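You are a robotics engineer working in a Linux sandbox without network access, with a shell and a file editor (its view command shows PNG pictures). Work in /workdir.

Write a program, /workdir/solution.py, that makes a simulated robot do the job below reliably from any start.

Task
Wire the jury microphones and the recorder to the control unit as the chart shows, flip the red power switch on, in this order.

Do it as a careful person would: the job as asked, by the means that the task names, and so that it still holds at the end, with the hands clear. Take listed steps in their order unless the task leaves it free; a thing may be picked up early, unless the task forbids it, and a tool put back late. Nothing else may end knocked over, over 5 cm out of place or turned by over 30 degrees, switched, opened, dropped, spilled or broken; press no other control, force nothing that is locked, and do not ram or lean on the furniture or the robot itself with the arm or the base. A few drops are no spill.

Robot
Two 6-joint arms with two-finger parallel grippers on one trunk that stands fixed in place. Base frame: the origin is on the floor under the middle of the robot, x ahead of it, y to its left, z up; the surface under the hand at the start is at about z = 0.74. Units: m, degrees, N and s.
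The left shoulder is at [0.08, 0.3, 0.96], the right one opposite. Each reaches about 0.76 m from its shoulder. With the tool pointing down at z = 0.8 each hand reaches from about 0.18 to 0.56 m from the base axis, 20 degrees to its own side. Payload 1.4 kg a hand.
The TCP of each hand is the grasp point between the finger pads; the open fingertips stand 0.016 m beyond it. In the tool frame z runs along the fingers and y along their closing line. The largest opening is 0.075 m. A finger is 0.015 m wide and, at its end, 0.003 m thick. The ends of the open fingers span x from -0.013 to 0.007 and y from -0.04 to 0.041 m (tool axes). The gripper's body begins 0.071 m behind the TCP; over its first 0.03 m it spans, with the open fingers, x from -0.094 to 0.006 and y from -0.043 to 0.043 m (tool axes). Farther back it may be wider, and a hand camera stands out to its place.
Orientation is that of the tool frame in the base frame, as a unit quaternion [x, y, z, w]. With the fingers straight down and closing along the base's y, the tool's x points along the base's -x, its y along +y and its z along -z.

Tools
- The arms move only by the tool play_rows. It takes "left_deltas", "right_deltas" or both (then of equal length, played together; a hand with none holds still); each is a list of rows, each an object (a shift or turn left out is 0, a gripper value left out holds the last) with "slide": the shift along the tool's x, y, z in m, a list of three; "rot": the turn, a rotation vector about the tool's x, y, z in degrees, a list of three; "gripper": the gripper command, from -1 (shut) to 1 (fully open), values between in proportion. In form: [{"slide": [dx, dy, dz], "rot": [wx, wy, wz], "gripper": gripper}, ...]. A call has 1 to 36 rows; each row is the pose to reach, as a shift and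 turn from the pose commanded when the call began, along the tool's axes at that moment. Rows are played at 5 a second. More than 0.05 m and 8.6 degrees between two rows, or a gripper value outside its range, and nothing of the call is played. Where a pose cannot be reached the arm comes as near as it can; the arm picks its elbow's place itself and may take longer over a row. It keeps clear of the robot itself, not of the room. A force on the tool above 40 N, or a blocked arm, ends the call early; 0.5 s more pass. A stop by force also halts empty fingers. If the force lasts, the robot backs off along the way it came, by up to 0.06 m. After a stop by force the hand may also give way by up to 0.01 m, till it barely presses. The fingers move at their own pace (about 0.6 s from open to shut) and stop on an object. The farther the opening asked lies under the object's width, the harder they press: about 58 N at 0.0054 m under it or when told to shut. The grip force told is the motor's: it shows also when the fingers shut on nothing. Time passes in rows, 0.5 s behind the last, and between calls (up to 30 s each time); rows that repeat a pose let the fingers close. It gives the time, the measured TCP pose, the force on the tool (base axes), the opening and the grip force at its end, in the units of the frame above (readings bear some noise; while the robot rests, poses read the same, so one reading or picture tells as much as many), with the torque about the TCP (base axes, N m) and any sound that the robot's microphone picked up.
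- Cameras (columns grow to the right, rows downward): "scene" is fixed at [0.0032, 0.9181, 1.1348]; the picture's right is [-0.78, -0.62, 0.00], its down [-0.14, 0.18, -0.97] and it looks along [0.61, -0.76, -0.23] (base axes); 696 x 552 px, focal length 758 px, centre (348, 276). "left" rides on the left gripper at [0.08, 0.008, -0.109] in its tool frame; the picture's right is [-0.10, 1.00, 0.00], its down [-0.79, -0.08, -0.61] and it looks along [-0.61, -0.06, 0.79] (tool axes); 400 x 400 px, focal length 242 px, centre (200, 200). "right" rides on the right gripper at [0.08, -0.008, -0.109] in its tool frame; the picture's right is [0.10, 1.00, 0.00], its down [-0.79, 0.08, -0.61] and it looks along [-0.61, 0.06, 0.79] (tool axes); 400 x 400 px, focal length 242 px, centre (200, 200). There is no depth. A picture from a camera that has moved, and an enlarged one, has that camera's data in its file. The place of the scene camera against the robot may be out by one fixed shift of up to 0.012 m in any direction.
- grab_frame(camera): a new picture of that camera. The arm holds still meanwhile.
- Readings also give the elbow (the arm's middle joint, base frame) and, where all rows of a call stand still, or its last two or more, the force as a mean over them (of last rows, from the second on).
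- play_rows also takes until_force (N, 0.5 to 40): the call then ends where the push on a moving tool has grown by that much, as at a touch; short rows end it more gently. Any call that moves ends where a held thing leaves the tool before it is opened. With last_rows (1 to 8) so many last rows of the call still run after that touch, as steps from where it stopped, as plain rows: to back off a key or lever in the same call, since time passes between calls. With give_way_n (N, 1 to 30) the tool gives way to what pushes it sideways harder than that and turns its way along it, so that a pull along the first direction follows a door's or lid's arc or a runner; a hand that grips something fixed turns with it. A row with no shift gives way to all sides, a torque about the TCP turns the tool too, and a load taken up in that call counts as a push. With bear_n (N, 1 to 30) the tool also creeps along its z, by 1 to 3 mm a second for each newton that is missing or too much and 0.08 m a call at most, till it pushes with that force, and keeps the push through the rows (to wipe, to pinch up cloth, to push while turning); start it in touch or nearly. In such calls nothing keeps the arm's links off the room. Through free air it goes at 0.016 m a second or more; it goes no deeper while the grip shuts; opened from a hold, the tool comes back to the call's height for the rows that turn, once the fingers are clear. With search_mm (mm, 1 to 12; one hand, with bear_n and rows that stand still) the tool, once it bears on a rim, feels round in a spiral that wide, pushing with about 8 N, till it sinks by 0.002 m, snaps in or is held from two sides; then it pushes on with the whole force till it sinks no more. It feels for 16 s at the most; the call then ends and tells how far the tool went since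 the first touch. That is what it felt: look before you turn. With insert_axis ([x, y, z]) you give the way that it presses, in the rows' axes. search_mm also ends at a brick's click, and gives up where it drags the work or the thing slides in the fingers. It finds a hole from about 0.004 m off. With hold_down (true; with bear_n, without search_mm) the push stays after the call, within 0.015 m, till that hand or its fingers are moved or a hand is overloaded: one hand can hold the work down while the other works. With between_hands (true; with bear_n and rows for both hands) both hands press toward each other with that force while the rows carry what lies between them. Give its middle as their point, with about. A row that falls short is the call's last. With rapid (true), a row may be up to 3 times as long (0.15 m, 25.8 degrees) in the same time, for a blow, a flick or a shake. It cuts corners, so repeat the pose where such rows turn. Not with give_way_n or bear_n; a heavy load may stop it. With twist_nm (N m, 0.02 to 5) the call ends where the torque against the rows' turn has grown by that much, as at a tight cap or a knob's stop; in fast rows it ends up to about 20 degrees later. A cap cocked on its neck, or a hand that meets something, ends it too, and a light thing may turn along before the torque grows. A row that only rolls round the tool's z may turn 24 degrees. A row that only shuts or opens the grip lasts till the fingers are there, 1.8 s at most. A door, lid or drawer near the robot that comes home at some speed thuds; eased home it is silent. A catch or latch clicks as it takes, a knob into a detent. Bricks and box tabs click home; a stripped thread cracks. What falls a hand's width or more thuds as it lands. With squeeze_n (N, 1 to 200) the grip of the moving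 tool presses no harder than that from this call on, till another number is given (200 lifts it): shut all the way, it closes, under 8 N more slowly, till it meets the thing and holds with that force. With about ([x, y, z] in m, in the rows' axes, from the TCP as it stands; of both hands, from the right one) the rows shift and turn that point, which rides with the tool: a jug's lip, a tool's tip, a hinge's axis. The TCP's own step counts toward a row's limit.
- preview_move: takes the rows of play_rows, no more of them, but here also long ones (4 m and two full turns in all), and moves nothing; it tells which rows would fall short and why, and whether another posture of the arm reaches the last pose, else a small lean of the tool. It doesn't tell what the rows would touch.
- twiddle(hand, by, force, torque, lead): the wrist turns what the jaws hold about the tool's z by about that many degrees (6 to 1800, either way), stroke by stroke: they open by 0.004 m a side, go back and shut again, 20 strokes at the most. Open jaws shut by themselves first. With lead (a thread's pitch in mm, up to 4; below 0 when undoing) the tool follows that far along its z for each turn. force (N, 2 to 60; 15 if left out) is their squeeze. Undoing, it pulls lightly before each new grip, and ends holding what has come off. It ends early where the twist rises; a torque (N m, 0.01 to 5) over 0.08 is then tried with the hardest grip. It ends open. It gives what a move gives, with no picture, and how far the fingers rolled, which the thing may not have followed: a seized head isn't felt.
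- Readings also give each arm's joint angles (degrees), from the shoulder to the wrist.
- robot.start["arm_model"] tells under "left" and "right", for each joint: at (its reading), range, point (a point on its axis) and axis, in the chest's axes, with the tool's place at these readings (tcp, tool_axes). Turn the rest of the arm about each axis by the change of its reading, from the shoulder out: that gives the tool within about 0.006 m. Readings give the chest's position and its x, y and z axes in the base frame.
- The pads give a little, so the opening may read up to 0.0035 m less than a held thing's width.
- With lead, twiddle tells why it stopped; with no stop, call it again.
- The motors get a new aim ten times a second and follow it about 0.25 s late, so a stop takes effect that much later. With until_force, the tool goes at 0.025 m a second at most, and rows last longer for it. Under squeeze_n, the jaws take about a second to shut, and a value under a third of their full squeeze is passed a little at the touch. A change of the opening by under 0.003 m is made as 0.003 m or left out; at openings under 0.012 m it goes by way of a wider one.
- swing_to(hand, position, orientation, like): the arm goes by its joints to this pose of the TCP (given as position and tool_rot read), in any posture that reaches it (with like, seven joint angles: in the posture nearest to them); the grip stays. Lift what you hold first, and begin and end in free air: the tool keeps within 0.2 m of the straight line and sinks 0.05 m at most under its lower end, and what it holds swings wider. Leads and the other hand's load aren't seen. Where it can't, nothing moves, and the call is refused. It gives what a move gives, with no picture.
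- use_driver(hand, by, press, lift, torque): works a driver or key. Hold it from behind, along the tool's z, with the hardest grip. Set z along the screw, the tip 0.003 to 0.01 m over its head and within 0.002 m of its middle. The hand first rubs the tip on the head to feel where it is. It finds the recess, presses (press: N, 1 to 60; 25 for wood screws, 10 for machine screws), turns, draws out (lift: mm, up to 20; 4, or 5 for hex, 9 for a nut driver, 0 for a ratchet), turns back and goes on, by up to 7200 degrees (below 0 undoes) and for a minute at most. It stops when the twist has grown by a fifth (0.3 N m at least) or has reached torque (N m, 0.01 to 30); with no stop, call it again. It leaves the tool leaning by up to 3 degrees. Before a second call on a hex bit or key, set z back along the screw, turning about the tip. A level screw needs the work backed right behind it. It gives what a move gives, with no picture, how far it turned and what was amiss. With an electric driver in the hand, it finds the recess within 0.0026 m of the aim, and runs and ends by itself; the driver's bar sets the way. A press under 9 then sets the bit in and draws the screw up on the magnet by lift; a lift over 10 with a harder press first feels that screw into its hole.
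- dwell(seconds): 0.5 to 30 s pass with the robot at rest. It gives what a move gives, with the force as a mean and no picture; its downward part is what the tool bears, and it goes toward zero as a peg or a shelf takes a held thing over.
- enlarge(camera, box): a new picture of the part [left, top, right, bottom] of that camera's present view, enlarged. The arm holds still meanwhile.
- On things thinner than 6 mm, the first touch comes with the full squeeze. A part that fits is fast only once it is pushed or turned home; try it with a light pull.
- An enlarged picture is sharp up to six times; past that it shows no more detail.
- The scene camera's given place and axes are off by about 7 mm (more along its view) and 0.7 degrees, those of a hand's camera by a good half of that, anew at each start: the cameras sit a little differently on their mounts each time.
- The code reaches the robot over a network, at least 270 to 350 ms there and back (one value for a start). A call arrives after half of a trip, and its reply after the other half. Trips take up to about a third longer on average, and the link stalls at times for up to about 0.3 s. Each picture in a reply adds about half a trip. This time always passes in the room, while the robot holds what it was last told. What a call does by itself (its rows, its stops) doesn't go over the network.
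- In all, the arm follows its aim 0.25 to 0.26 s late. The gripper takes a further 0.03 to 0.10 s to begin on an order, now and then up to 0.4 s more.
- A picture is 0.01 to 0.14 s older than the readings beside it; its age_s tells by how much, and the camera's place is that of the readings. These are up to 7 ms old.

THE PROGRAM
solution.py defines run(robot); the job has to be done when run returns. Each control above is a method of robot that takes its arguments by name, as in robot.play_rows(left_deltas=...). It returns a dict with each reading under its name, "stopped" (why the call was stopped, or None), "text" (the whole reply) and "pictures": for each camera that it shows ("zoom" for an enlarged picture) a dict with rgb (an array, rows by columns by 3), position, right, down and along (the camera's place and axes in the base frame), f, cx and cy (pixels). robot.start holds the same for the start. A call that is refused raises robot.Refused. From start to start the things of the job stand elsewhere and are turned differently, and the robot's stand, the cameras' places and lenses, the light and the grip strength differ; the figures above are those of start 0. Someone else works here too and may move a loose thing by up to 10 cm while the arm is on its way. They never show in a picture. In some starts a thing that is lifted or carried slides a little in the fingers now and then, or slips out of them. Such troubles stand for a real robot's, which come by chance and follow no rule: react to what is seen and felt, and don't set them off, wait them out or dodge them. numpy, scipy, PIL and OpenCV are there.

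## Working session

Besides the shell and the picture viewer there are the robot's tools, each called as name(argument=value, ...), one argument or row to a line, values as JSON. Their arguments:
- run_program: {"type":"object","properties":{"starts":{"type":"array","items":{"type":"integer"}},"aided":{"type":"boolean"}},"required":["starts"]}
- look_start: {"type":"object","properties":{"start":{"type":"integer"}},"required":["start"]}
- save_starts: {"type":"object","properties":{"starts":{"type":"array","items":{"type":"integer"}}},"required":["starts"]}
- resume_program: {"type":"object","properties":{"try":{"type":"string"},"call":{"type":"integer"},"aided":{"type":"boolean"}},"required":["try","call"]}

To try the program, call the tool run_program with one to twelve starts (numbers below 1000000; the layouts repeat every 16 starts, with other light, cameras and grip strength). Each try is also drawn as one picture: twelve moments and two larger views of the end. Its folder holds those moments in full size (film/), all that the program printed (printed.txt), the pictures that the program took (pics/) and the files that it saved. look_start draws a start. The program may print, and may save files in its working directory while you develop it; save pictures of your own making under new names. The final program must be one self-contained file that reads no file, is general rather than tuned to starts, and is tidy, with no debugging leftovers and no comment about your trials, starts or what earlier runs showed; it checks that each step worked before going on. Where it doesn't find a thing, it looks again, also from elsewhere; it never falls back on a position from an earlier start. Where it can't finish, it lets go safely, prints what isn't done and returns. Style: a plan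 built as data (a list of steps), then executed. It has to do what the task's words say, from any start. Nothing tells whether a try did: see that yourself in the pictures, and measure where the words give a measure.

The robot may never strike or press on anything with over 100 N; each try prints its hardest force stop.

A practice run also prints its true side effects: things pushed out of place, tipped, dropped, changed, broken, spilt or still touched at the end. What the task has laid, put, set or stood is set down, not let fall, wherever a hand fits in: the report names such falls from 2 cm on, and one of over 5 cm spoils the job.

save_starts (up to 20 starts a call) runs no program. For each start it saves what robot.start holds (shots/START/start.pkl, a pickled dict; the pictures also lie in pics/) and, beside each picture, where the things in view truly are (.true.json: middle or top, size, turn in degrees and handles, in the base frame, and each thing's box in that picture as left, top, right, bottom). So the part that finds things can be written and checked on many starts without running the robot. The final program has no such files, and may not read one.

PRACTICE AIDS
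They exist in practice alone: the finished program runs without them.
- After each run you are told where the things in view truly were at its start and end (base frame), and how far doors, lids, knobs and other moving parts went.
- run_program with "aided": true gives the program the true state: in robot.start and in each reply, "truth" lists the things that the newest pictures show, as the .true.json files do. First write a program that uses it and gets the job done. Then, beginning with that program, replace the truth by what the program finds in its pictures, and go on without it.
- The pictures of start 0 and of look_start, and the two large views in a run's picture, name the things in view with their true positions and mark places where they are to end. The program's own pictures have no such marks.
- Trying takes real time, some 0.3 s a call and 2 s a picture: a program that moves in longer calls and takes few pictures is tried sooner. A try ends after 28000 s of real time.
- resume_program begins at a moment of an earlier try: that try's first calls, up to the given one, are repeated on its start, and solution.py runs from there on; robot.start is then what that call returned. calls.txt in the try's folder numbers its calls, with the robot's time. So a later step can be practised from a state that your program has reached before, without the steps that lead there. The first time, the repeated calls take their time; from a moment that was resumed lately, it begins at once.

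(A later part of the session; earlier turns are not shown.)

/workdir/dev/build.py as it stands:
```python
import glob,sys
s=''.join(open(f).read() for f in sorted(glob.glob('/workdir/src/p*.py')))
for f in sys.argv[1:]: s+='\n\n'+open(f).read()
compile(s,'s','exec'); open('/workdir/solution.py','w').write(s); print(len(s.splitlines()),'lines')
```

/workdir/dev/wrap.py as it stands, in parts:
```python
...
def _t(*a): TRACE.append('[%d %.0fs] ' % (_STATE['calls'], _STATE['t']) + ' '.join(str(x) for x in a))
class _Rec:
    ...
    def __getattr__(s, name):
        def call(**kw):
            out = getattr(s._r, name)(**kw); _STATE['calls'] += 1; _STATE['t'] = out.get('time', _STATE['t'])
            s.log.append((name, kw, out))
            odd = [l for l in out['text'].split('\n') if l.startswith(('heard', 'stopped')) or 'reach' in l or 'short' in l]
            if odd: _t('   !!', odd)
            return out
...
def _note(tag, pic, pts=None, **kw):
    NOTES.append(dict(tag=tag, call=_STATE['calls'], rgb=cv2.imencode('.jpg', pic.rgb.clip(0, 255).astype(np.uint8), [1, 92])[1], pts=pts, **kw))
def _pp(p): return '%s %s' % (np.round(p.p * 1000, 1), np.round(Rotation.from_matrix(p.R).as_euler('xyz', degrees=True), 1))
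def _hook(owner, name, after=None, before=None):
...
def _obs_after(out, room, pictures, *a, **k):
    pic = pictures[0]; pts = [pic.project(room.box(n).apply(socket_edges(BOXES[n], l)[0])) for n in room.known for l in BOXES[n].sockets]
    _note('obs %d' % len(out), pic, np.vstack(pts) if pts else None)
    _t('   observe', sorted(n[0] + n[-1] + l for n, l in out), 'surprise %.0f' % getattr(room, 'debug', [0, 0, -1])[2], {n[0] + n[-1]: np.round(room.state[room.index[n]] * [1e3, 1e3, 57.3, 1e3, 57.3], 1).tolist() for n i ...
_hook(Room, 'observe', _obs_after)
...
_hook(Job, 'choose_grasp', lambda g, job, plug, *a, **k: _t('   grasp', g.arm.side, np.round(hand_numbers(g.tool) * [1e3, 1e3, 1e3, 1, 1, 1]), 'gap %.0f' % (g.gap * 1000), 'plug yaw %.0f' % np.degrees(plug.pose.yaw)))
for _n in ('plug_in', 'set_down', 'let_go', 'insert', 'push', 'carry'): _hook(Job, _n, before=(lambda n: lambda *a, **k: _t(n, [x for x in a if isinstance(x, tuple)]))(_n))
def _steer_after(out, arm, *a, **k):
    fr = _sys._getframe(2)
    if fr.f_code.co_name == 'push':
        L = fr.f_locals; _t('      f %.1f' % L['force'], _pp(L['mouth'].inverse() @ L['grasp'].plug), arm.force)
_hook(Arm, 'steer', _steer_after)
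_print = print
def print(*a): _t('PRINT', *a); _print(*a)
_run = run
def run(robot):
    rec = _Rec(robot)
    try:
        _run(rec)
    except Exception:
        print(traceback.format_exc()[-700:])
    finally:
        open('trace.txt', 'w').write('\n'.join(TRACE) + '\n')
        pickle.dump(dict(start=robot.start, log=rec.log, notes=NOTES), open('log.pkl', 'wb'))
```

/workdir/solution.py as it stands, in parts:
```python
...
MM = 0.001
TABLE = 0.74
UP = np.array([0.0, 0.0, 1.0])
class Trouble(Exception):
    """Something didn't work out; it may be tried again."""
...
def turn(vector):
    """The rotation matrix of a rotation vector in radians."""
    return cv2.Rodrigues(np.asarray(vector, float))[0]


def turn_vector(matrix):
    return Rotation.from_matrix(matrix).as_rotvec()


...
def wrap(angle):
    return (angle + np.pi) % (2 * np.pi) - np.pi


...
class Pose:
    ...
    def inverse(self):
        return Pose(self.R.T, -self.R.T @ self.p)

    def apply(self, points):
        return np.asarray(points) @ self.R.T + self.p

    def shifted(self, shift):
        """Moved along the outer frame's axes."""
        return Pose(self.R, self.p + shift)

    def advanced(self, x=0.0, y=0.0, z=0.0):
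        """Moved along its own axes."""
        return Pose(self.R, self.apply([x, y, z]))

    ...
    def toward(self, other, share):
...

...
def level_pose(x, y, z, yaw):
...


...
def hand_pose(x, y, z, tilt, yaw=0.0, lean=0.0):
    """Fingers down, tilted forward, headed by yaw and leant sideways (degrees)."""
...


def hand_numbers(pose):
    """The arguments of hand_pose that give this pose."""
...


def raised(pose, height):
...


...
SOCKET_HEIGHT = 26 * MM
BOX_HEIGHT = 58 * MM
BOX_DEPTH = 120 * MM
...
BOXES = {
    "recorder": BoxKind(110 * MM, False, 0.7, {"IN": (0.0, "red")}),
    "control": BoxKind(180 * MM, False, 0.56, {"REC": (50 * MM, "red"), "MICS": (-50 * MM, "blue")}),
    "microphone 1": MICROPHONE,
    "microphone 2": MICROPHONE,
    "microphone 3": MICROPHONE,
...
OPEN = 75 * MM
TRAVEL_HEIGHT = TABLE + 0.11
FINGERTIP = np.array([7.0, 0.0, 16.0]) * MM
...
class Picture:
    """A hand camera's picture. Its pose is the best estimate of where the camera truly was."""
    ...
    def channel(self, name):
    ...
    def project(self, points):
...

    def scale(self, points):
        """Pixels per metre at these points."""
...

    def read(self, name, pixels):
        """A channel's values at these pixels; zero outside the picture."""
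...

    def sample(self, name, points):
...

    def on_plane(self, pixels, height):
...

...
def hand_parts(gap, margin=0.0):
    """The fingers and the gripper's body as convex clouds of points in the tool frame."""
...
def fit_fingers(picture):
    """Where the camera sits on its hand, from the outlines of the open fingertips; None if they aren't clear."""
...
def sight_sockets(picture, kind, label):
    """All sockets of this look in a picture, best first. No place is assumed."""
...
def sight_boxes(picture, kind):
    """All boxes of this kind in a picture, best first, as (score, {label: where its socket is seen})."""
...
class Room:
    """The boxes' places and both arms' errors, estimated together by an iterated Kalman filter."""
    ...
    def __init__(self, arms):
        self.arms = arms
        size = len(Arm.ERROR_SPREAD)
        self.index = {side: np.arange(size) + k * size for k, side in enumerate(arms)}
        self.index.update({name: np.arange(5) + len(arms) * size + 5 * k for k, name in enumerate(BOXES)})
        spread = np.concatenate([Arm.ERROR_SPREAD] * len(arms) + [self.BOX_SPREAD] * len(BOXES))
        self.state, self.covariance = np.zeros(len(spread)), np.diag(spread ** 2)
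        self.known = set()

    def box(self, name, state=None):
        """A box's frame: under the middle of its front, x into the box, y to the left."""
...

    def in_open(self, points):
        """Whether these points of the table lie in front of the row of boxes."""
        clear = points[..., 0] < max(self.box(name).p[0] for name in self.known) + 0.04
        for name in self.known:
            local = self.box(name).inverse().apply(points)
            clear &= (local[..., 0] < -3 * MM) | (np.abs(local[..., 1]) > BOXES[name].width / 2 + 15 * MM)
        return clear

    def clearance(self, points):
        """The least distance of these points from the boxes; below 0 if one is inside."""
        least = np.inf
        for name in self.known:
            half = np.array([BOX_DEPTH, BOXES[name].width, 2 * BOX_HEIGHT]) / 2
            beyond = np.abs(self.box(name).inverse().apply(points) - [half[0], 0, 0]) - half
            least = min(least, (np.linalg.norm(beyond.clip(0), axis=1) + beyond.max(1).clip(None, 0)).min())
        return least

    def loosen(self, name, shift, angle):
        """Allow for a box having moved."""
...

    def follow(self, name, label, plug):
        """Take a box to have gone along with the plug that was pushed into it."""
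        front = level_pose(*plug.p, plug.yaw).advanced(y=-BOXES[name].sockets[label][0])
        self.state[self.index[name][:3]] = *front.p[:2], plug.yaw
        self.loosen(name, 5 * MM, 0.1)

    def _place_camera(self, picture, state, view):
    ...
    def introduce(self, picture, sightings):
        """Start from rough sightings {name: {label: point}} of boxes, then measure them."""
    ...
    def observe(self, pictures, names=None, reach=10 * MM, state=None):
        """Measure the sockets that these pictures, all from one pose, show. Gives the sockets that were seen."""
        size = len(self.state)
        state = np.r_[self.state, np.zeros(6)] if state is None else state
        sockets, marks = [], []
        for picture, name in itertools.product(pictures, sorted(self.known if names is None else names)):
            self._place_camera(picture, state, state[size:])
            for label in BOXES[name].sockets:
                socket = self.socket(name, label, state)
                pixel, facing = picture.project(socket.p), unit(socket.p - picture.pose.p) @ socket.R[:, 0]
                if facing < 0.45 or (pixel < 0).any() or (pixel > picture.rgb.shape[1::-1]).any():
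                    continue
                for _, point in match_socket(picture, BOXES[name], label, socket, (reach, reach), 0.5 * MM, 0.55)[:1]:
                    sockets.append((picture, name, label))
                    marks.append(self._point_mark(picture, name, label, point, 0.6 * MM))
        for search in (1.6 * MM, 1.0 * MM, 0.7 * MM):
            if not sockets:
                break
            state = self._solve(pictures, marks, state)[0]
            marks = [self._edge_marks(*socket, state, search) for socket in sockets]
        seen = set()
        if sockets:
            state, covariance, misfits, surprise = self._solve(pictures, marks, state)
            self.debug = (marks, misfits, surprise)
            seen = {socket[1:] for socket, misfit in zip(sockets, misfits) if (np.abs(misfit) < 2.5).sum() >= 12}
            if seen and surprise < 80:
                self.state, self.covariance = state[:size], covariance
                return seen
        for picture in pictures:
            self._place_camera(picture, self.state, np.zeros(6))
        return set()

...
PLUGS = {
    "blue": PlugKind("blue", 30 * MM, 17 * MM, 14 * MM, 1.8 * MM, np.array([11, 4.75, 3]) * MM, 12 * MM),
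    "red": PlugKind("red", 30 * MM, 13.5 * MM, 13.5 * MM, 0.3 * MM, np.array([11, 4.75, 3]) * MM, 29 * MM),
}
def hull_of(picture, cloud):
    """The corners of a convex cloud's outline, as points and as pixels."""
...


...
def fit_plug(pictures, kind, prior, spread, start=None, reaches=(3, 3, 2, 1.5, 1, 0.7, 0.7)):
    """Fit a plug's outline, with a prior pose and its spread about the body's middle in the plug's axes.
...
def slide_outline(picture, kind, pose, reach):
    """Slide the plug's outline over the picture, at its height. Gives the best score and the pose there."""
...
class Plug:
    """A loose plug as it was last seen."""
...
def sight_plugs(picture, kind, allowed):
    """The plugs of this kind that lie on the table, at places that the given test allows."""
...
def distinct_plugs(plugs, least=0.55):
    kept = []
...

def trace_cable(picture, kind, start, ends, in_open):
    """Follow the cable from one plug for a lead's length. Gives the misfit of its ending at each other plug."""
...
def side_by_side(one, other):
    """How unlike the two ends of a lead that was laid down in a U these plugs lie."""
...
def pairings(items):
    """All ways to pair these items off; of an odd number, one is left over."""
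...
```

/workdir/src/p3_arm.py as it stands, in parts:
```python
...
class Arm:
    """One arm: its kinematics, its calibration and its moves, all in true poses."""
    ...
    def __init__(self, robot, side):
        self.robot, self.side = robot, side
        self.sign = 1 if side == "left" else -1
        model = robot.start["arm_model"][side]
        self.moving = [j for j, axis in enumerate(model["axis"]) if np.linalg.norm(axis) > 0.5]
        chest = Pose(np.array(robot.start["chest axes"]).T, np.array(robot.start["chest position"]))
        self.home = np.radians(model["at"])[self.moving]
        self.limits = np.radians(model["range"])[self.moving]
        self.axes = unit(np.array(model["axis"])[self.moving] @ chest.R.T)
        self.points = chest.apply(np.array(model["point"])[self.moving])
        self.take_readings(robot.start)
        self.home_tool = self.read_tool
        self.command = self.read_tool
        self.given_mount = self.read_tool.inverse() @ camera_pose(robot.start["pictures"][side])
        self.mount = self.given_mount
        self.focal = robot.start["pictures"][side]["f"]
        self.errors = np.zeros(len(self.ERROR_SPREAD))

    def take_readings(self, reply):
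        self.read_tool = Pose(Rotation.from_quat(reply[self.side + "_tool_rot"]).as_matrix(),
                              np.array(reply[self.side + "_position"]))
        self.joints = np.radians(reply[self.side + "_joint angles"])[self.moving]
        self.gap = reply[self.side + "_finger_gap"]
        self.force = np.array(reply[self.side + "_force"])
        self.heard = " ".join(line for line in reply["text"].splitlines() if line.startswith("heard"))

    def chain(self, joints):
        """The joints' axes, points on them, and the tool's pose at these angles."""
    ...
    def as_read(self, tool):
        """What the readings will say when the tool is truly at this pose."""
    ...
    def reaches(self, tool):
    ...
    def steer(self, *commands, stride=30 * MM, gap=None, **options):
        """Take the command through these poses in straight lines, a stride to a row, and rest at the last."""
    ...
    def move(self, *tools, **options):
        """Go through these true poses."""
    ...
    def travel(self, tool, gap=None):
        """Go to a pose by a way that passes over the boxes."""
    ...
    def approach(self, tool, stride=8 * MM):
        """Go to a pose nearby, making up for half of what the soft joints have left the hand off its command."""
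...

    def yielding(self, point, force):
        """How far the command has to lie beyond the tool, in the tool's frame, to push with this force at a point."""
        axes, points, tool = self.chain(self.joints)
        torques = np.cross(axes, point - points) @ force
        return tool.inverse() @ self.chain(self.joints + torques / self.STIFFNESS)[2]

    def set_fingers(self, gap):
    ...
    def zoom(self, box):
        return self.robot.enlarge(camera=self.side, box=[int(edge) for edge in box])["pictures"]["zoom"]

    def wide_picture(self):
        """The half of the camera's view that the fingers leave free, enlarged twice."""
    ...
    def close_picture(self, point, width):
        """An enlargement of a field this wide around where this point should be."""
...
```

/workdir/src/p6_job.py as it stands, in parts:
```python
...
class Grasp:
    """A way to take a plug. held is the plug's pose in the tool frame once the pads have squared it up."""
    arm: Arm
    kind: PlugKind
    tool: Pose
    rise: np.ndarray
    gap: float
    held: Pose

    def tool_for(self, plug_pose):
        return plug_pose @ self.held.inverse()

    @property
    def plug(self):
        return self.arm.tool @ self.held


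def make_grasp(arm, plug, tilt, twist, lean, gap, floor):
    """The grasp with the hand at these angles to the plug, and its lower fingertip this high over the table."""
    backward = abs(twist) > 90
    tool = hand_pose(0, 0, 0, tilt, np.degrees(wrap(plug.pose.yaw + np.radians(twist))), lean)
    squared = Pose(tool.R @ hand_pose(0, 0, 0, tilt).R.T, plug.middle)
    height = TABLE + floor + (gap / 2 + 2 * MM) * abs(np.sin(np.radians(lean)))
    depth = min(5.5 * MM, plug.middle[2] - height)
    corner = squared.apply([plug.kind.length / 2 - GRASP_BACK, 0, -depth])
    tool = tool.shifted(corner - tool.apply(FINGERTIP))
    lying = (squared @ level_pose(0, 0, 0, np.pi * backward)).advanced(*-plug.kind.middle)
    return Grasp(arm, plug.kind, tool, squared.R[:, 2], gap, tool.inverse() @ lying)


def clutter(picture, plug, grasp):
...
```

View /workdir/dev/t.png

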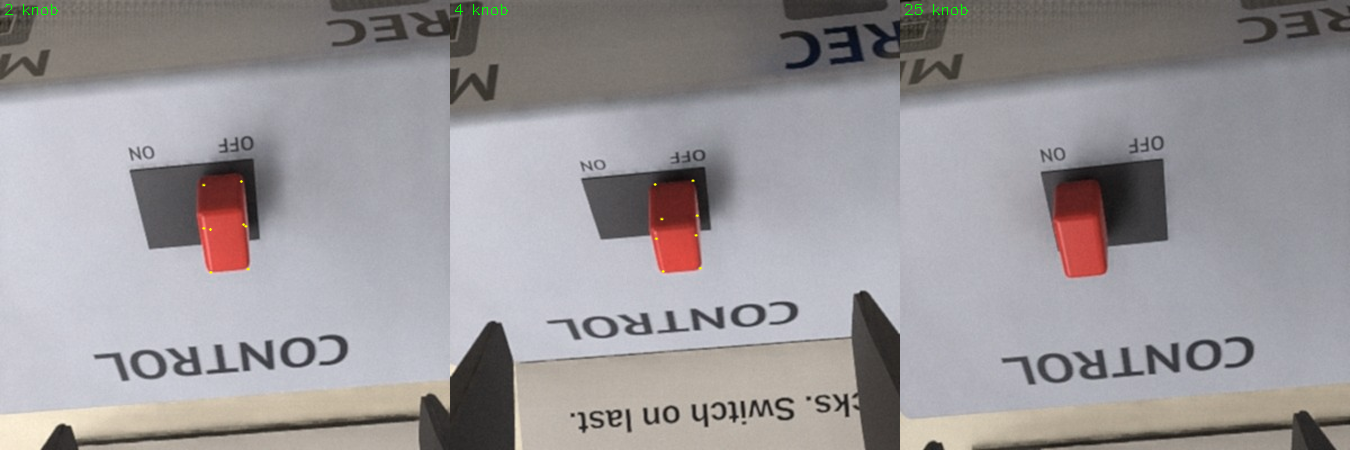

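```bash
cd /workdir && cp -r src /tmp/src_010 && python - <<'E'
import re
def sub(path, old, new, count=1):
    s=open(path).read(); assert s.count(old)>=1,(path,old); open(path,'w').write(s.replace(old,new) if count==0 else s.replace(old,new,count))
p='src/p3_arm.py'
sub(p,'''        self.take_readings(robot.start)
''','''        self.clicked = False
        self.take_readings(robot.start)
''')
sub(p,'''        self.force = np.array(reply[self.side + "_force"])
        self.heard = " ".join(line for line in reply["text"].splitlines() if line.startswith("heard"))
''','''        self.listen(reply)

    def listen(self, reply):
        self.clicked |= bool(re.search(r"^heard.*(snap|click)", reply["text"], re.MULTILINE))
''')
sub(p,'''    def yielding(self, point, force):
        """How far the command has to lie beyond the tool, in the tool's frame, to push with this force at a point."""
        axes, points, tool = self.chain(self.joints)
        torques = np.cross(axes, point - points) @ force
        return tool.inverse() @ self.chain(self.joints + torques / self.STIFFNESS)[2]
''','''    @property
    def slack(self):
        """Where the command lies in the tool's frame."""
        return self.read_tool.inverse() @ self.command

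    def deflections(self, point, force):
        """How far each joint gives when the hand pushes with this force at a point."""
        axes, points, _ = self.chain(self.joints)
        return np.cross(axes, point - points) @ force / self.STIFFNESS

    def yielding(self, point, force):
        """How far the command has to lie beyond the tool, in the tool's frame, to push with this force at a point."""
        return self.chain(self.joints)[2].inverse() @ self.chain(self.joints + self.deflections(point, force))[2]

    def strongest(self, point, direction):
        """The most force that the wrist can exert this way without being taken for blocked."""
        return np.radians(17) / np.abs(self.deflections(point, direction)).max()
''')
sub(p,'''        return self.robot.enlarge(camera=self.side, box=[int(edge) for edge in box])["pictures"]["zoom"]
''','''        reply = self.robot.enlarge(camera=self.side, box=[int(edge) for edge in box])
        self.listen(reply)
        return reply["pictures"]["zoom"]
''')
p='src/p4_boxes.py'
sub(p,'''        self.known = set()
''','''        self.known = set()
        self.plugged = {}
''')
sub(p,'''        """The least distance of these points from the boxes; below 0 if one is inside."""
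        least = np.inf
        for name in self.known:
            half = np.array([BOX_DEPTH, BOXES[name].width, 2 * BOX_HEIGHT]) / 2
            beyond = np.abs(self.box(name).inverse().apply(points) - [half[0], 0, 0]) - half
''','''        """The least distance of these points from the boxes and the plugs in them; below 0 if one is inside."""
        blocks = [(self.box(name).advanced(x=BOX_DEPTH / 2), [BOX_DEPTH, BOXES[name].width, 2 * BOX_HEIGHT])
                  for name in self.known]
        blocks += [(self.socket(*socket).advanced(x=-kind.tail / 2), [kind.tail, kind.width, kind.height])
                   for socket, kind in self.plugged.items()]
        least = np.inf
        for middle, size in blocks:
            beyond = np.abs(middle.inverse().apply(points)) - np.array(size) / 2
''')
sub(p,'''        self.loosen(name, 5 * MM, 0.1)
''','''        self.loosen(name, 3 * MM, 0.04)

    def forget(self, name):
        self.known.discard(name)
''')
sub(p,'''            self.debug = (marks, misfits, surprise)
''','')
sub(p,'''            for label in BOXES[name].sockets:
                socket = self.socket(name, label, state)
''','''            for label in self.free_sockets(name):
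                socket = self.socket(name, label, state)
''')
sub(p,'''    def in_open(self, points):''','''    def free_sockets(self, name):
        return [label for label in BOXES[name].sockets if (name, label) not in self.plugged]

    def in_open(self, points):''')
E
git -C /workdir status >/dev/null 2>&1 || (cd /workdir && git init -q . && printf 'runs\nshots\npics\nstart0\n*.png\n__pycache__\n' > .gitignore && git add -A >/dev/null && git -c user.name=d -c user.email=d@d commit -qm wip && echo committed)
rm src/p6_job.py
cat > src/p6_grasps.py <<'E'


# -------------------------------------------------------------------- grasps

GRASP_TILT = 30
GRASP_BACK = 25 * MM  # from the front of a plug's body to the fingertips' rear corner
CARRY_HEIGHT = TABLE + 45 * MM


def hand_points(arm, gap):
    """Points all over the fingers, the gripper's body and the camera, in the tool frame."""
    shares = np.linspace(0, 1, 4)[:, None, None]
    fingers = [(part[:4] + shares * (part[4:] - part[:4])).reshape(-1, 3) for part in hand_parts(gap)]
    camera = arm.mount.apply(np.array(list(itertools.product((-16, 16), (-16, 16), (-26, 4)))) * MM)
    return np.vstack(fingers + [camera])


@dataclass
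class Grasp:
    """A way to take a plug. held is the plug's pose in the tool frame once the pads have squared it up."""
    arm: Arm
    kind: PlugKind
    tool: Pose
    rise: np.ndarray
    gap: float
    held: Pose

    def tool_for(self, plug_pose):
        return plug_pose @ self.held.inverse()

    @property
    def plug(self):
        return self.arm.tool @ self.held


def make_grasp(arm, plug, tilt, twist, lean, gap, floor):
    """The grasp with the hand at these angles to the plug, and its lower fingertip this high over the table."""
    backward = abs(twist) > 90
    tool = hand_pose(0, 0, 0, tilt, np.degrees(wrap(plug.pose.yaw + np.radians(twist))), lean)
    squared = Pose(tool.R @ hand_pose(0, 0, 0, tilt).R.T, plug.middle)
    height = TABLE + floor + (gap / 2 + 2 * MM) * abs(np.sin(np.radians(lean)))
    depth = min(5.5 * MM, plug.middle[2] - height)
    corner = squared.apply([plug.kind.length / 2 - GRASP_BACK, 0, -depth])
    tool = tool.shifted(corner - tool.apply(FINGERTIP))
    lying = (squared @ level_pose(0, 0, 0, np.pi * backward)).advanced(*-plug.kind.middle)
    return Grasp(arm, plug.kind, tool, squared.R[:, 2], gap, tool.inverse() @ lying)


def clutter(picture, plug, grasp):
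    """The share of the table under the closing fingers that other plugs and cables cover."""
    along, across = np.meshgrid(np.linspace(-6, 10, 9) * MM,
                                np.linspace(plug.kind.width / 2 + 3 * MM, grasp.gap / 2 + 3 * MM, 6))
    corner = grasp.tool.apply(FINGERTIP)
    frame = level_pose(*corner[:2], TABLE + 4 * MM, np.radians(hand_numbers(grasp.tool)[4]))
    points = frame.apply(np.vstack([np.c_[along.ravel(), side * across.ravel(), 0 * along.ravel()] for side in (-1, 1)]))
    own = hull_of(picture, plug.pose.apply(np.vstack([plug.kind.body, plug.kind.relief])))[1]
    margin = 1.5 * MM * picture.scale(corner)
    apart = [cv2.pointPolygonTest(own, tuple(map(float, pixel)), True) < -margin for pixel in picture.project(points)]
    return np.mean((picture.sample("is blue", points) + picture.sample("is red", points)) * apart)


class Push:
    """Pushes a held plug along its axis with a chosen force, by leading the soft joints."""

    # What the wrist gives, for each newton, beyond what the readings show.
    GIVE_BACK, GIVE_DOWN, GIVE_PITCH = 0.25 * MM, 0.15 * MM, 0.14
    # Small motions that free a stuck plug: sideways and upward in mm, pitch and yaw in degrees.
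    STILL = [(0, 0, 0, 0)]
    SEEKING = [(4, 0, 0, 0), (0, 2, 0, 0), (-4, 0, 0, 0), (0, -2, 0, 0)] + STILL
    ROCKING = [[(0, 0, -2.5, 0), (0, 0, 2.5, 0)] + STILL, [(0, 0, 0, 5), (0, 0, 0, -5)] + STILL]

    def __init__(self, grasp):
        self.grasp, self.arm = grasp, grasp.arm
        self.force = 0.0
        self.slack = self.arm.slack
        self.arm.clicked = False

    def bear(self, aim, motions):
        """Push toward this pose of the plug. Gives how far the plug has stayed behind it, or None after a stop."""
        load = self.arm.yielding(self.grasp.plug.p, self.force * aim.R[:, 0]) @ self.slack
        commands = []
        for sideways, upward, pitch, yaw in motions:
            rocked = Pose(turn(np.radians([0, pitch - self.GIVE_PITCH * self.force, yaw])),
                          np.array([0, sideways * MM, upward * MM + self.GIVE_DOWN * self.force]))
            commands += [self.arm.as_read(self.grasp.tool_for(aim @ rocked)) @ load] * min(2, len(motions))
        if self.arm.steer(*commands, stride=8 * MM):
            return -aim.inverse().apply(self.grasp.plug.p)[0]
        return None

    def feed(self, mouth):
        """Bring the tip into the socket with little force. Gives whether it went in."""
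        for _ in range(25):
            ahead = mouth.inverse().apply(self.grasp.plug.p)[0]
            depth = self.grasp.kind.tip + ahead - self.GIVE_BACK * self.force
            if depth > 6 * MM:
                return True
            if self.force > 5.5:
                break
            lag = self.bear(mouth.advanced(x=ahead + 4 * MM), self.SEEKING if self.force > 3 else self.STILL)
            if lag is None:
                break
            if depth < -6 * MM:
                self.slack = self.slack.toward(self.arm.slack, 0.5)
            else:
                self.force = max(0.0, self.force + 0.2 * lag / MM)
        return False

    def press(self, height):
        """Press harder and harder, going along with the box if it slides, until the plug clicks or the force is spent."""
        start, spent = self.grasp.plug, 0
        for stroke in range(35):
            plug = self.grasp.plug
            if self.arm.clicked or spent > 3 or start.inverse().apply(plug.p)[0] > self.grasp.kind.tip + 40 * MM:
                return
            aim = level_pose(*plug.p[:2], height, plug.yaw).advanced(x=2 * MM)
            lag = self.bear(aim, self.ROCKING[stroke % 2] if self.force > 10 else self.STILL)
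            if lag is None:
                return
            if lag > -2 * MM:
                limit = self.arm.strongest(plug.p, aim.R[:, 0])
                spent += self.force >= limit - 0.5
                self.force = min(limit, self.force + 1.5)

    def relax(self):
        eased = self.arm.read_tool.shifted(-self.GIVE_BACK * self.force * self.grasp.plug.R[:, 0])
        self.arm.steer(eased @ self.slack, stride=15 * MM)
        self.force = 0.0
        self.arm.steer(self.arm.read_tool)

    def is_stuck(self):
        """Whether the socket holds the plug against a pull that is too light to drag the box."""
        start = self.grasp.plug
        self.arm.steer(self.arm.command.shifted(-11 * MM * start.R[:, 0]), stride=5 * MM)
        followed = -start.inverse().apply(self.grasp.plug.p)[0]
        self.arm.steer(self.arm.read_tool)
        return followed < 5 * MM


# -------------------------------------------------------------------- switch

KNOB = np.array([35, 0, 67]) * MM  # the middle of its travel, in the control unit's frame
KNOB_SIZE = np.array([16, 12, 18]) * MM
KNOB_TRAVEL = 14 * MM


def sight_knob(picture, box):
    """The pose of the switch's knob and whether it stands at ON, the right end of its dark plate; None if unseen."""
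    knob = box.advanced(*KNOB)
    count, _, sizes, centres = cv2.connectedComponentsWithStats(picture.channel("is red").astype(np.uint8))
    for blob in range(1, count):
        middle = picture.on_plane(centres[blob], knob.p[2])
        area = sizes[blob, cv2.CC_STAT_AREA] / picture.scale(middle) ** 2
        if np.linalg.norm(middle - knob.p) < 30 * MM and 150 * MM ** 2 < area < 480 * MM ** 2:
            knob = Pose(box.R, middle)
            beside = np.array(list(itertools.product((-7, -4, -1), (12, 15, 18), (-9,)))) * MM
            left, right = (np.median(picture.sample("grey", knob.apply(beside * [1, way, 1]))) for way in (1, -1))
            if min(left, right) < 0.7 * max(left, right):
                return knob, left < right
    return None
E
cat > src/p7_job.py <<'E'


# ----------------------------------------------------------------------- job

class Job:
    def __init__(self, robot):
        self.arms = {side: Arm(robot, side) for side in ("left", "right")}
        self.room = Room(self.arms)
        self.home = set()
        self.pairs = {}
        self.mate = None
        self.grasp = None
        self.busy = None

    def use(self, arm):
        """Give one arm the table; the other waits at its own side."""
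        if self.busy not in (None, arm):
            self.park()
        self.busy = arm
        return arm

    def park(self):
        self.busy.travel(hand_pose(0.30, 0.36 * self.busy.sign, 0.95, 15))
        self.busy = None

    def arm_for(self, point):
        return self.use(self.arms["left" if point[1] > -0.02 else "right"])

    # ---- survey

    def calibrate_hand(self, side):
        arm = self.use(self.arms[side])
        for x, y, z in ((0.33, 0.3, 0.885), (0.28, 0.36, 0.86), (0.36, 0.2, 0.87), (0.3, 0.1, 0.87)):
            arm.travel(hand_pose(x, y * arm.sign, z, 0), gap=OPEN)
            mount = fit_fingers(Picture(arm.zoom([100, 80, 300, 280]), arm))
            if mount is not None:
                arm.mount = mount
                return
        raise Trouble(f"the {side} camera doesn't show its fingertips")

    def find_boxes(self, side, names):
        """Find these boxes, which stand in this order from left to right."""
        arm = self.use(self.arms[side])
        sighted = {BOXES[name]: [] for name in names}
        for x, y, yaw in ((0.36, 0.22, 0), (0.36, 0.36, 0), (0.36, 0.08, 0), (0.3, 0.28, 10), (0.3, 0.14, -10)):
            arm.travel(hand_pose(x, y * arm.sign, 0.92, 36, yaw * arm.sign), gap=0)
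            picture = arm.wide_picture()
            for kind, found in sighted.items():
                found += [(score, np.mean(list(sockets.values()), axis=0)[1], picture, sockets)
                          for score, sockets in sight_boxes(picture, kind)[:4] if score > kind.least_score]
            rows = [row for row in itertools.product(*(sighted[BOXES[name]] for name in names))
                    if all(0.11 < left[1] - right[1] < 0.27 for left, right in zip(row, row[1:]))]
            if rows:
                row = dict(zip(names, max(rows, key=lambda row: sum(box[0] for box in row))))
                for source in dict.fromkeys(box[2] for box in row.values()):
                    self.room.introduce(source, {name: box[3] for name, box in row.items() if box[2] is source})
            if self.room.known.issuperset(names):
                return
        raise Trouble("not found: " + ", ".join(name for name in names if name not in self.room.known))

    def measure_boxes(self, side, names):
        """Look at these boxes from close by; that also calibrates the arm."""
        arm = self.use(self.arms[side])
        for name in names:
            self.view_box(arm, name)

    def view_box(self, arm, name):
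        """Measure a box by its free sockets, wherever it has got to."""
        for back, offset, yaw in ((0.12, 0.0, 0), (0.12, 0.04, -15), (0.12, -0.04, 15), (0.2, 0.0, 0)):
            box = self.room.box(name)
            arm.travel(hand_pose(box.p[0] - back, box.p[1] + offset, 0.87, 40, yaw), gap=0)
            picture = arm.wide_picture()
            if any(seen == name for seen, _ in self.room.observe([picture], reach=20 * MM)):
                return
            if offset <= 0 < back - 0.12 or offset < 0:
                if self.room.find_again(picture, name):
                    return
        raise Trouble(f"the {name} isn't where it was")

    def sight_leads(self, kind):
        """The loose plugs of this kind, and the pictures that show them."""
        expected = sum(colour == kind.colour for colour, *_ in LEADS) * 2 - list(self.room.plugged.values()).count(kind)
        plugs, pictures = [], []
        for x, y, tilt in ((0.28, 0.18, 12), (0.26, 0.1, -4), (0.3, 0.32, 18)):
            for arm in sorted(self.arms.values(), key=lambda arm: arm is not self.busy):
                self.use(arm).travel(hand_pose(x, y * arm.sign, 1.015, tilt), gap=0)
                pictures.append(arm.wide_picture())
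                plugs += sight_plugs(pictures[-1], kind, self.room.in_open)
            plugs = distinct_plugs(plugs)
            if sum(plug.score > 0.7 for plug in plugs) >= expected:
                break
        return plugs[:expected], pictures

    def pair_plugs(self, kind, fixed=None):
        """Pair the loose plugs into leads; fixed is the seated end of a lead whose other end is loose."""
        plugs, pictures = self.sight_leads(kind)
        plugs += [fixed] if fixed else []
        costs = np.zeros((len(plugs), len(plugs)))
        if len(plugs) > 2:
            poses = [plug.pose for plug in plugs]
            traced = np.min([[trace_cable(picture, kind, pose, poses, self.room.in_open) for pose in poses]
                             for picture in pictures], axis=0)
            costs += np.minimum(traced, traced.T).clip(0, 30)
            for (i, one), (j, other) in itertools.combinations(enumerate(plugs), 2):
                costs[i, j] += min(15, self.unlikeness(one, other, fixed))
        best = min(pairings(list(range(len(plugs)))), key=lambda pairs: sum(costs[pair] for pair in pairs))
        pairs = [(plugs[i], plugs[j]) for i, j in best]
        if fixed is None:
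            self.pairs[kind] = pairs
        return pairs

    def unlikeness(self, one, other, fixed):
        """How badly two plugs fit to being one lead, going by how they lie and by the last pairing."""
        def strayed(plug, earlier):
            return (np.linalg.norm(plug.middle - earlier.middle) / (20 * MM)) ** 2

        if other is fixed:
            return min(5, strayed(one, self.mate))
        earlier = [order for pair in self.pairs.get(one.kind, []) for order in (pair, pair[::-1])]
        return min([side_by_side(one, other)] + [strayed(one, a) + strayed(other, b) + 2 for a, b in earlier])

    # ---- wiring

    def connect(self, colour, left, right):
        """Join two sockets with a lead."""
        kind = PLUGS[colour]
        for attempt in range(12):
            filled = [socket for socket in (left, right) if socket in self.room.plugged]
            unsure = [socket for socket in filled if socket not in self.home]
            try:
                if unsure:
                    self.press_again(unsure[0], attempt)
                elif not filled:
                    self.plug_in(*self.first_end(kind, left, right))
                elif len(filled) == 1:
                    self.plug_in(*self.second_end(kind, filled[0], left, right))
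                else:
                    return
            except Trouble as trouble:
                print(f"{' '.join(left)} to {' '.join(right)}: {trouble}; trying again")
                self.let_go()
        raise Trouble("too many tries")

    def first_end(self, kind, left, right):
        """Of the leftmost lead, the plug and socket that leave the cable uncrossed and the other plug uncovered."""
        pairs = self.pair_plugs(kind)
        if not pairs:
            raise Trouble(f"no {kind.colour} lead in sight")
        one, other = max(pairs, key=lambda pair: sum(plug.pose.apply([-0.08, 0, 0])[1] for plug in pair))
        if one.pose.inverse().apply(other.middle)[1] > other.pose.inverse().apply(one.middle)[1]:
            one, other = other, one
        options = [(self.room.socket(*left).p[1] - other.middle[1], one, left, other),
                   (one.middle[1] - self.room.socket(*right).p[1], other, right, one)]
        _, plug, socket, self.mate = max(options, key=lambda option: option[0])
        return plug, socket

    def second_end(self, kind, done, left, right):
        fixed = Plug(kind, self.room.socket(*done), 1.0)
        for plug, other in self.pair_plugs(kind, fixed):
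            if other is fixed:
                self.mate = plug
                return plug, right if done == left else left
        raise Trouble("the lead's loose end isn't in sight")

    def plug_in(self, plug, socket):
        grasp = self.pick(plug, socket)
        if not self.fit_to_insert(grasp, socket):
            return self.set_down(grasp, socket)
        for _ in range(3):
            self.carry(grasp, socket)
            mouth = self.room.socket(*socket)
            grasp.arm.move(grasp.tool_for(mouth.advanced(-grasp.kind.tip - 16 * MM)), stride=10 * MM)
            push = Push(grasp)
            if push.feed(mouth):
                push.press(mouth.p[2])
            if self.end_push(push, socket):
                return
            self.room.loosen(socket[0], 5 * MM, 0.03)
            grasp.arm.move(grasp.tool_for(mouth.advanced(-grasp.kind.tip - 20 * MM)), stride=10 * MM)
        raise Trouble("the plug doesn't go in")

    def end_push(self, push, socket):
        """Ease off, and leave the plug if the socket has taken it. Gives whether it has."""
        arm, name = push.arm, socket[0]
        push.relax()
        if arm.clicked:
            self.home.add(socket)
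        elif not push.is_stuck():
            self.room.plugged.pop(socket, None)
            return False
        self.room.follow(*socket, push.grasp.plug)
        self.room.plugged[socket] = push.grasp.kind
        self.release()
        if self.room.free_sockets(name):
            self.view_box(arm, name)
        return True

    def view_plugged(self, arm, socket):
        """The plug in this socket as seen from above, or None if it isn't there."""
        kind = self.room.plugged[socket]
        plug = Plug(kind, self.room.socket(*socket), 1.0)
        for back, yaw in ((0.01, 0), (0.03, 15), (0.03, -15)):
            arm.travel(hand_pose(*plug.middle + [-back, 0, 0.085], 18, yaw), gap=0.05)
            picture = arm.close_picture(plug.middle, 0.1)
            pose = slide_outline(picture, kind, plug.pose, 15 * MM)[1]
            pose, agreed = fit_plug([picture], kind, pose, np.r_[10 * MM, 10 * MM, 4 * MM, np.radians([4, 3, 8])])
            if agreed > 0.5 and pose.p[2] > TABLE + 18 * MM:
                return Plug(kind, pose, agreed)
        return None

    def press_again(self, socket, attempt):
        """Take a fresh, flatter grip on a plug that hasn't clicked, and push it home."""
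        arm = self.arm_for(self.room.socket(*socket).p)
        plug = self.view_plugged(arm, socket)
        if plug is None:
            del self.room.plugged[socket]
            raise Trouble("the plug has fallen out")
        mouth = self.room.socket(*socket)
        plug.pose = level_pose(*plug.pose.p[:2], mouth.p[2], plug.pose.yaw)
        grasps = [make_grasp(arm, plug, tilt, 0, 0, plug.kind.width + 12 * MM, 0) for tilt in (48, 40, GRASP_TILT)]
        self.take(next((grasp for grasp in grasps if arm.reaches(grasp.tool)), grasps[-1]), plug)
        push = Push(self.grasp)
        push.press(mouth.p[2])
        if not self.end_push(push, socket):
            raise Trouble("the plug has come out")

    def fit_to_insert(self, grasp, socket):
        tool = grasp.tool_for(self.room.socket(*socket))
        points = tool.apply(hand_points(grasp.arm, grasp.kind.width))
        return (self.room.clearance(points) > 3 * MM and points[:, 2].min() > TABLE + 12 * MM
                and abs(hand_numbers(tool)[4]) < 45 and grasp.arm.reaches(tool)
                and grasp.arm.reaches(tool.shifted([-0.07, 0, 0.02])))

    def choose_grasp(self, plug, socket, arms, picture=None):
        options = []
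        for arm, tilt, twist, lean in itertools.product(
                arms, (GRASP_TILT, 15, 0), (0, -10, 10, -20, 20, 180, 165, 195), (0, -12, 12, -22, 22)):
            cost = ((GRASP_TILT - tilt) / 15 + min(abs(twist), abs(twist - 180)) / 8 + abs(lean) / 7
                    + 10 * (tilt < GRASP_TILT or abs(twist) > 90) - 3 * arm.sign * self.room.socket(*socket).p[1])
            options.append((cost, arm, tilt, twist, lean))
        best, least = None, np.inf
        for cost, arm, tilt, twist, lean in sorted(options, key=lambda option: option[0]):
            if cost >= least:
                break
            grasp = make_grasp(arm, plug, tilt, twist, lean, plug.kind.width + 14 * MM, 1.5 * MM)
            if not (arm.reaches(grasp.tool) and arm.reaches(raised(grasp.tool, TRAVEL_HEIGHT))):
                continue
            if cost < 9 and not self.fit_to_insert(grasp, socket):
                cost += 10
            for play, floor in itertools.product(np.array([14, 10, 7]) * MM, (1.5 * MM, 5 * MM)):
                sweep = plug.kind.length * abs(np.sin(np.radians(twist))) / 2
                grasp = make_grasp(arm, plug, tilt, twist, lean, plug.kind.width + play + sweep, floor)
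                room = self.room.clearance(grasp.tool.apply(hand_points(arm, grasp.gap)))
                covered = 0 if picture is None else clutter(picture, plug, grasp)
                total = (cost + (14 * MM - play) / (7 * MM) + 4 * np.clip(1 - room / (8 * MM), 0, None)
                         + (2 + 5 * covered if floor > 2 * MM else min(60 * covered, 8)))
                if room > 1.5 * MM and total < least:
                    best, least = grasp, total
        if best is None:
            raise Trouble("no way to take the plug")
        return best

    def measure_plug(self, plug, pictures, reach):
        """Fit a loose plug to close pictures."""
        pose = slide_outline(pictures[-1], plug.kind, plug.pose, reach)[1] if reach else plug.pose
        spread = np.r_[10 * MM, 10 * MM, 2 * MM, np.radians([8, 4, 15])]
        pose, agreed = fit_plug(pictures, plug.kind, pose, spread)
        if agreed < 0.5:
            raise Trouble("the plug isn't where it was")
        return Plug(plug.kind, pose, agreed)

    def pick(self, plug, socket):
        grasp = self.choose_grasp(plug, socket, self.arms.values())
        arm = self.use(grasp.arm)
        heading = hand_numbers(grasp.tool)[4]
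        ahead = level_pose(*plug.middle, np.radians(heading))
        views = [hand_pose(*ahead.apply([lead, 0, 0.09]), tilt, heading) for lead, tilt in ((0.03, 0), (0.01, 10), (-0.02, 20))]
        arm.travel(next(filter(arm.reaches, views), raised(grasp.tool, TRAVEL_HEIGHT)), gap=0.05)
        above = arm.close_picture(plug.middle, 0.11)
        plug = self.measure_plug(plug, [above], 20 * MM)
        self.take(self.choose_grasp(plug, socket, [arm], above), plug)
        return self.grasp

    def take(self, grasp, plug):
        """Go down to a plug, look once more, and close the fingers on it."""
        arm = grasp.arm
        arm.move(grasp.tool.shifted(grasp.rise * 0.07), grasp.tool.shifted(grasp.rise * 0.022), gap=grasp.gap)
        nearer = self.measure_plug(plug, [arm.close_picture(plug.middle, 0.07)], 0)
        shift = nearer.middle - plug.middle
        if np.linalg.norm(shift) > 8 * MM:
            raise Trouble("the plug has moved")
        grasp.tool = grasp.tool.shifted(shift * [1, 1, 0])
        arm.approach(grasp.tool)
        arm.approach(grasp.tool)
        self.grasp = grasp
        grasp.held = grasp.held.shifted((arm.tool.inverse() @ grasp.tool).p * [1, 0, 1])
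        arm.set_fingers(0)
        try:
            if not -2.2 * MM < arm.gap - plug.kind.width < 1.2 * MM:
                raise Trouble(f"the fingers closed to {arm.gap / MM:.1f} mm")
            self.measure_held(grasp)
        except Trouble:
            self.release()
            raise

    def measure_held(self, grasp):
        """Measure how the plug sits in the fingers."""
        arm, kind = grasp.arm, grasp.kind
        if arm.gap < kind.width - 5 * MM:
            raise Trouble("the plug has slipped out")
        picture = arm.close_picture(grasp.plug.apply(kind.middle), 0.06)
        prior = picture.tool @ grasp.held
        spread = np.r_[2 * MM, 0.7 * MM, 1.5 * MM, np.radians([1.5, 3, 1])]
        pose, agreed = fit_plug([picture], kind, prior, spread)
        if agreed < 0.5:
            raise Trouble("the plug isn't square in the fingers")
        grasp.held = picture.tool.inverse() @ pose

    def front_line(self):
        return min(self.room.box(name).apply([0, way * BOXES[name].width / 2, 0])[0] for name in BOXES for way in (-1, 1))

    def bring(self, grasp, target):
        """Carry the plug low over the table to this pose, in short steps, and give way if its cable is caught."""
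        arm, start = grasp.arm, grasp.plug
        lifted = start.shifted(start.R[:, 2] * 0.02) if start.p[2] < TABLE + 25 * MM else start
        ends = [raised(level_pose(min(pose.p[0], self.front_line() - grasp.kind.tip - 0.045), *pose.p[1:], pose.yaw), CARRY_HEIGHT)
                for pose in (lifted, target)]
        way = [arm.tool]
        for pose in (lifted, *ends, target):
            last, step = hand_numbers(way[-1]), hand_numbers(grasp.tool_for(pose)) - hand_numbers(way[-1])
            count = int(max(np.linalg.norm(step[:3]) / (35 * MM), np.abs(step[3:]).max() / 30)) + 1
            way += [hand_pose(*(last + step * (k + 1) / count)) for k in range(count)]
        for k in range(1, len(way)):
            arm.move(way[k], stride=15 * MM)
            if arm.gap < grasp.kind.width - 5 * MM:
                raise Trouble("the plug has slipped out")
            if np.linalg.norm(turn_vector(arm.slack.R)) > np.radians(7):
                arm.move(*way[max(0, k - 2):k][::-1], stride=15 * MM)
                raise Trouble("the cable is caught")

    def carry(self, grasp, socket):
        """Bring the plug beside its socket and measure both there."""
        name, label = socket
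        inward = -np.sign(BOXES[name].sockets[label][0]) or -1
        side = inward if len(self.room.free_sockets(name)) > 1 else -inward
        for offset, height in ((0.04 * side, 0.02), (-0.04 * side, 0.02), (0.048 * side, 0.035)):
            self.bring(grasp, self.room.socket(*socket).advanced(-grasp.kind.tip - 0.045, offset, height))
            self.measure_held(grasp)
            self.room.loosen(name, 1 * MM, 0.01)
            picture = grasp.arm.close_picture(self.room.box(name).apply([0, 0, 0.03]), 0.15)
            if socket in self.room.observe([picture], [name], reach=15 * MM):
                return
        self.let_go()
        self.view_box(grasp.arm, name)
        raise Trouble("the socket isn't where it was")

    def set_down(self, grasp, socket):
        """Lay the plug down where it can be taken in the right way."""
        arm, plug = grasp.arm, grasp.plug
        for yaw in np.radians([0, 20, 40, 60, 80]) * np.sign(plug.yaw):
            place = level_pose(min(plug.p[0], self.front_line() - 0.09), plug.p[1], TABLE + 8 * MM, yaw)
            if arm.reaches(grasp.tool_for(place)):
                break
        self.bring(grasp, raised(place, CARRY_HEIGHT))
        arm.move(grasp.tool_for(place), stride=8 * MM)
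        self.release()

    def release(self):
        arm = self.grasp.arm
        arm.set_fingers(self.grasp.kind.width + 10 * MM)
        self.grasp = None
        arm.move(arm.tool.shifted(UP * 0.02 - [0.004, 0, 0]), raised(arm.tool.shifted([-0.02, 0, 0]), TRAVEL_HEIGHT), stride=12 * MM)

    def let_go(self):
        """Lay down whatever is held."""
        grasp = self.grasp
        if grasp is None:
            return
        arm, plug = grasp.arm, grasp.plug
        arm.command = arm.read_tool
        if plug.p[2] > TABLE + 12 * MM and arm.gap > 3 * MM:
            back = level_pose(min(plug.p[0], self.front_line() - 0.08), *plug.p[1:], plug.yaw)
            place = level_pose(*back.p[:2], TABLE + 8 * MM, back.yaw)
            arm.steer(*[arm.as_read(grasp.tool_for(pose)) for pose in (back, place)], stride=10 * MM)
        self.release()

    def check_wiring(self):
        """Look at every plug, and put back any that has come out."""
        for _ in range(3):
            for socket in sorted(self.room.plugged, key=lambda socket: self.room.socket(*socket).p[1]):
                if self.view_plugged(self.arm_for(self.room.socket(*socket).p), socket) is None:
                    print(f"{' '.join(socket)} is empty")
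                    del self.room.plugged[socket]
                    self.home.discard(socket)
            if len(self.home) == 2 * len(LEADS):
                return
            for lead in LEADS:
                self.connect(*lead)
        raise Trouble("plugs keep coming out")

    # ---- switch

    def view_switch(self, arm):
        box = self.room.box("control")
        for back, offset, tilt in ((0.0, 0.0, 18), (0.02, 0.02, 25), (0.02, -0.02, 25)):
            arm.travel(hand_pose(*box.apply(KNOB + [-back, offset, 0.08]), tilt, np.degrees(box.yaw)), gap=OPEN)
            seen = sight_knob(arm.close_picture(box.apply(KNOB), 0.12), box)
            if seen:
                return seen
        raise Trouble("the switch isn't in sight")

    def switch_on(self):
        """Grip the knob and slide it to ON, bearing down on it so that the unit stays put."""
        arm = self.arm_for(self.room.box("control").p)
        for attempt in range(4):
            knob, on = self.view_switch(arm)
            if on:
                return
            tool = hand_pose(*knob.apply([-5 * MM, 0, 14 * MM]), 20, np.degrees(knob.yaw))
            arm.move(tool.shifted(UP * 0.025), gap=0.034)
            arm.approach(tool)
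            arm.set_fingers(0)
            start, slack, arm.clicked = arm.read_tool, arm.slack, False
            way = -knob.R[:, 1]
            for force in np.arange(3, arm.strongest(knob.p, way), 1.5):
                slid = (arm.read_tool.p - start.p) @ way
                if slid - 0.4 * MM * force > KNOB_TRAVEL + 4 * MM or arm.gap < KNOB_SIZE[1] / 2:
                    break
                clicked = arm.clicked
                load = arm.yielding(knob.p, force * way - max(0, force - 4) * (1 + attempt / 2) * UP)
                if not arm.steer(start.shifted((slid + 2 * MM) * way) @ load @ slack, stride=10 * MM) or clicked:
                    break
            arm.steer(arm.read_tool @ slack, stride=15 * MM)
            arm.set_fingers(0.034)
            arm.move(arm.tool.shifted(UP * 0.03), stride=15 * MM)
        if not self.view_switch(arm)[1]:
            raise Trouble("the switch doesn't stay at ON")
E
cat > src/p8_plan.py <<'E'


# ---------------------------------------------------------------------- plan

LEADS = [
    ("blue", ("control", "MICS"), ("microphone 1", "IN")),
    ("blue", ("microphone 1", "OUT"), ("microphone 2", "IN")),
    ("blue", ("microphone 2", "OUT"), ("microphone 3", "IN")),
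    ("red", ("recorder", "IN"), ("control", "REC")),
]

PLAN = [
    ("calibrate the left hand", Job.calibrate_hand, ("left",)),
    ("find the recorder and the control unit", Job.find_boxes, ("left", ["recorder", "control"])),
    ("calibrate the right hand", Job.calibrate_hand, ("right",)),
    ("find the microphones", Job.find_boxes, ("right", ["microphone 1", "microphone 2", "microphone 3"])),
    ("measure from the right", Job.measure_boxes, ("right", ["microphone 3", "microphone 2", "microphone 1"])),
    ("measure from the left", Job.measure_boxes, ("left", ["recorder", "control", "microphone 1"])),
    *[(f"join {' '.join(left)} to {' '.join(right)}", Job.connect, (colour, left, right)) for colour, left, right in LEADS],
    ("check the wiring", Job.check_wiring, ()),
    ("flip the power switch on", Job.switch_on, ()),
]


def run(robot):
    job = Job(robot)
    for number, (title, step, arguments) in enumerate(PLAN):
        try:
            step(job, *arguments)
        except (Trouble, robot.Refused) as trouble:
            print(f"Could not {title}: {trouble}")
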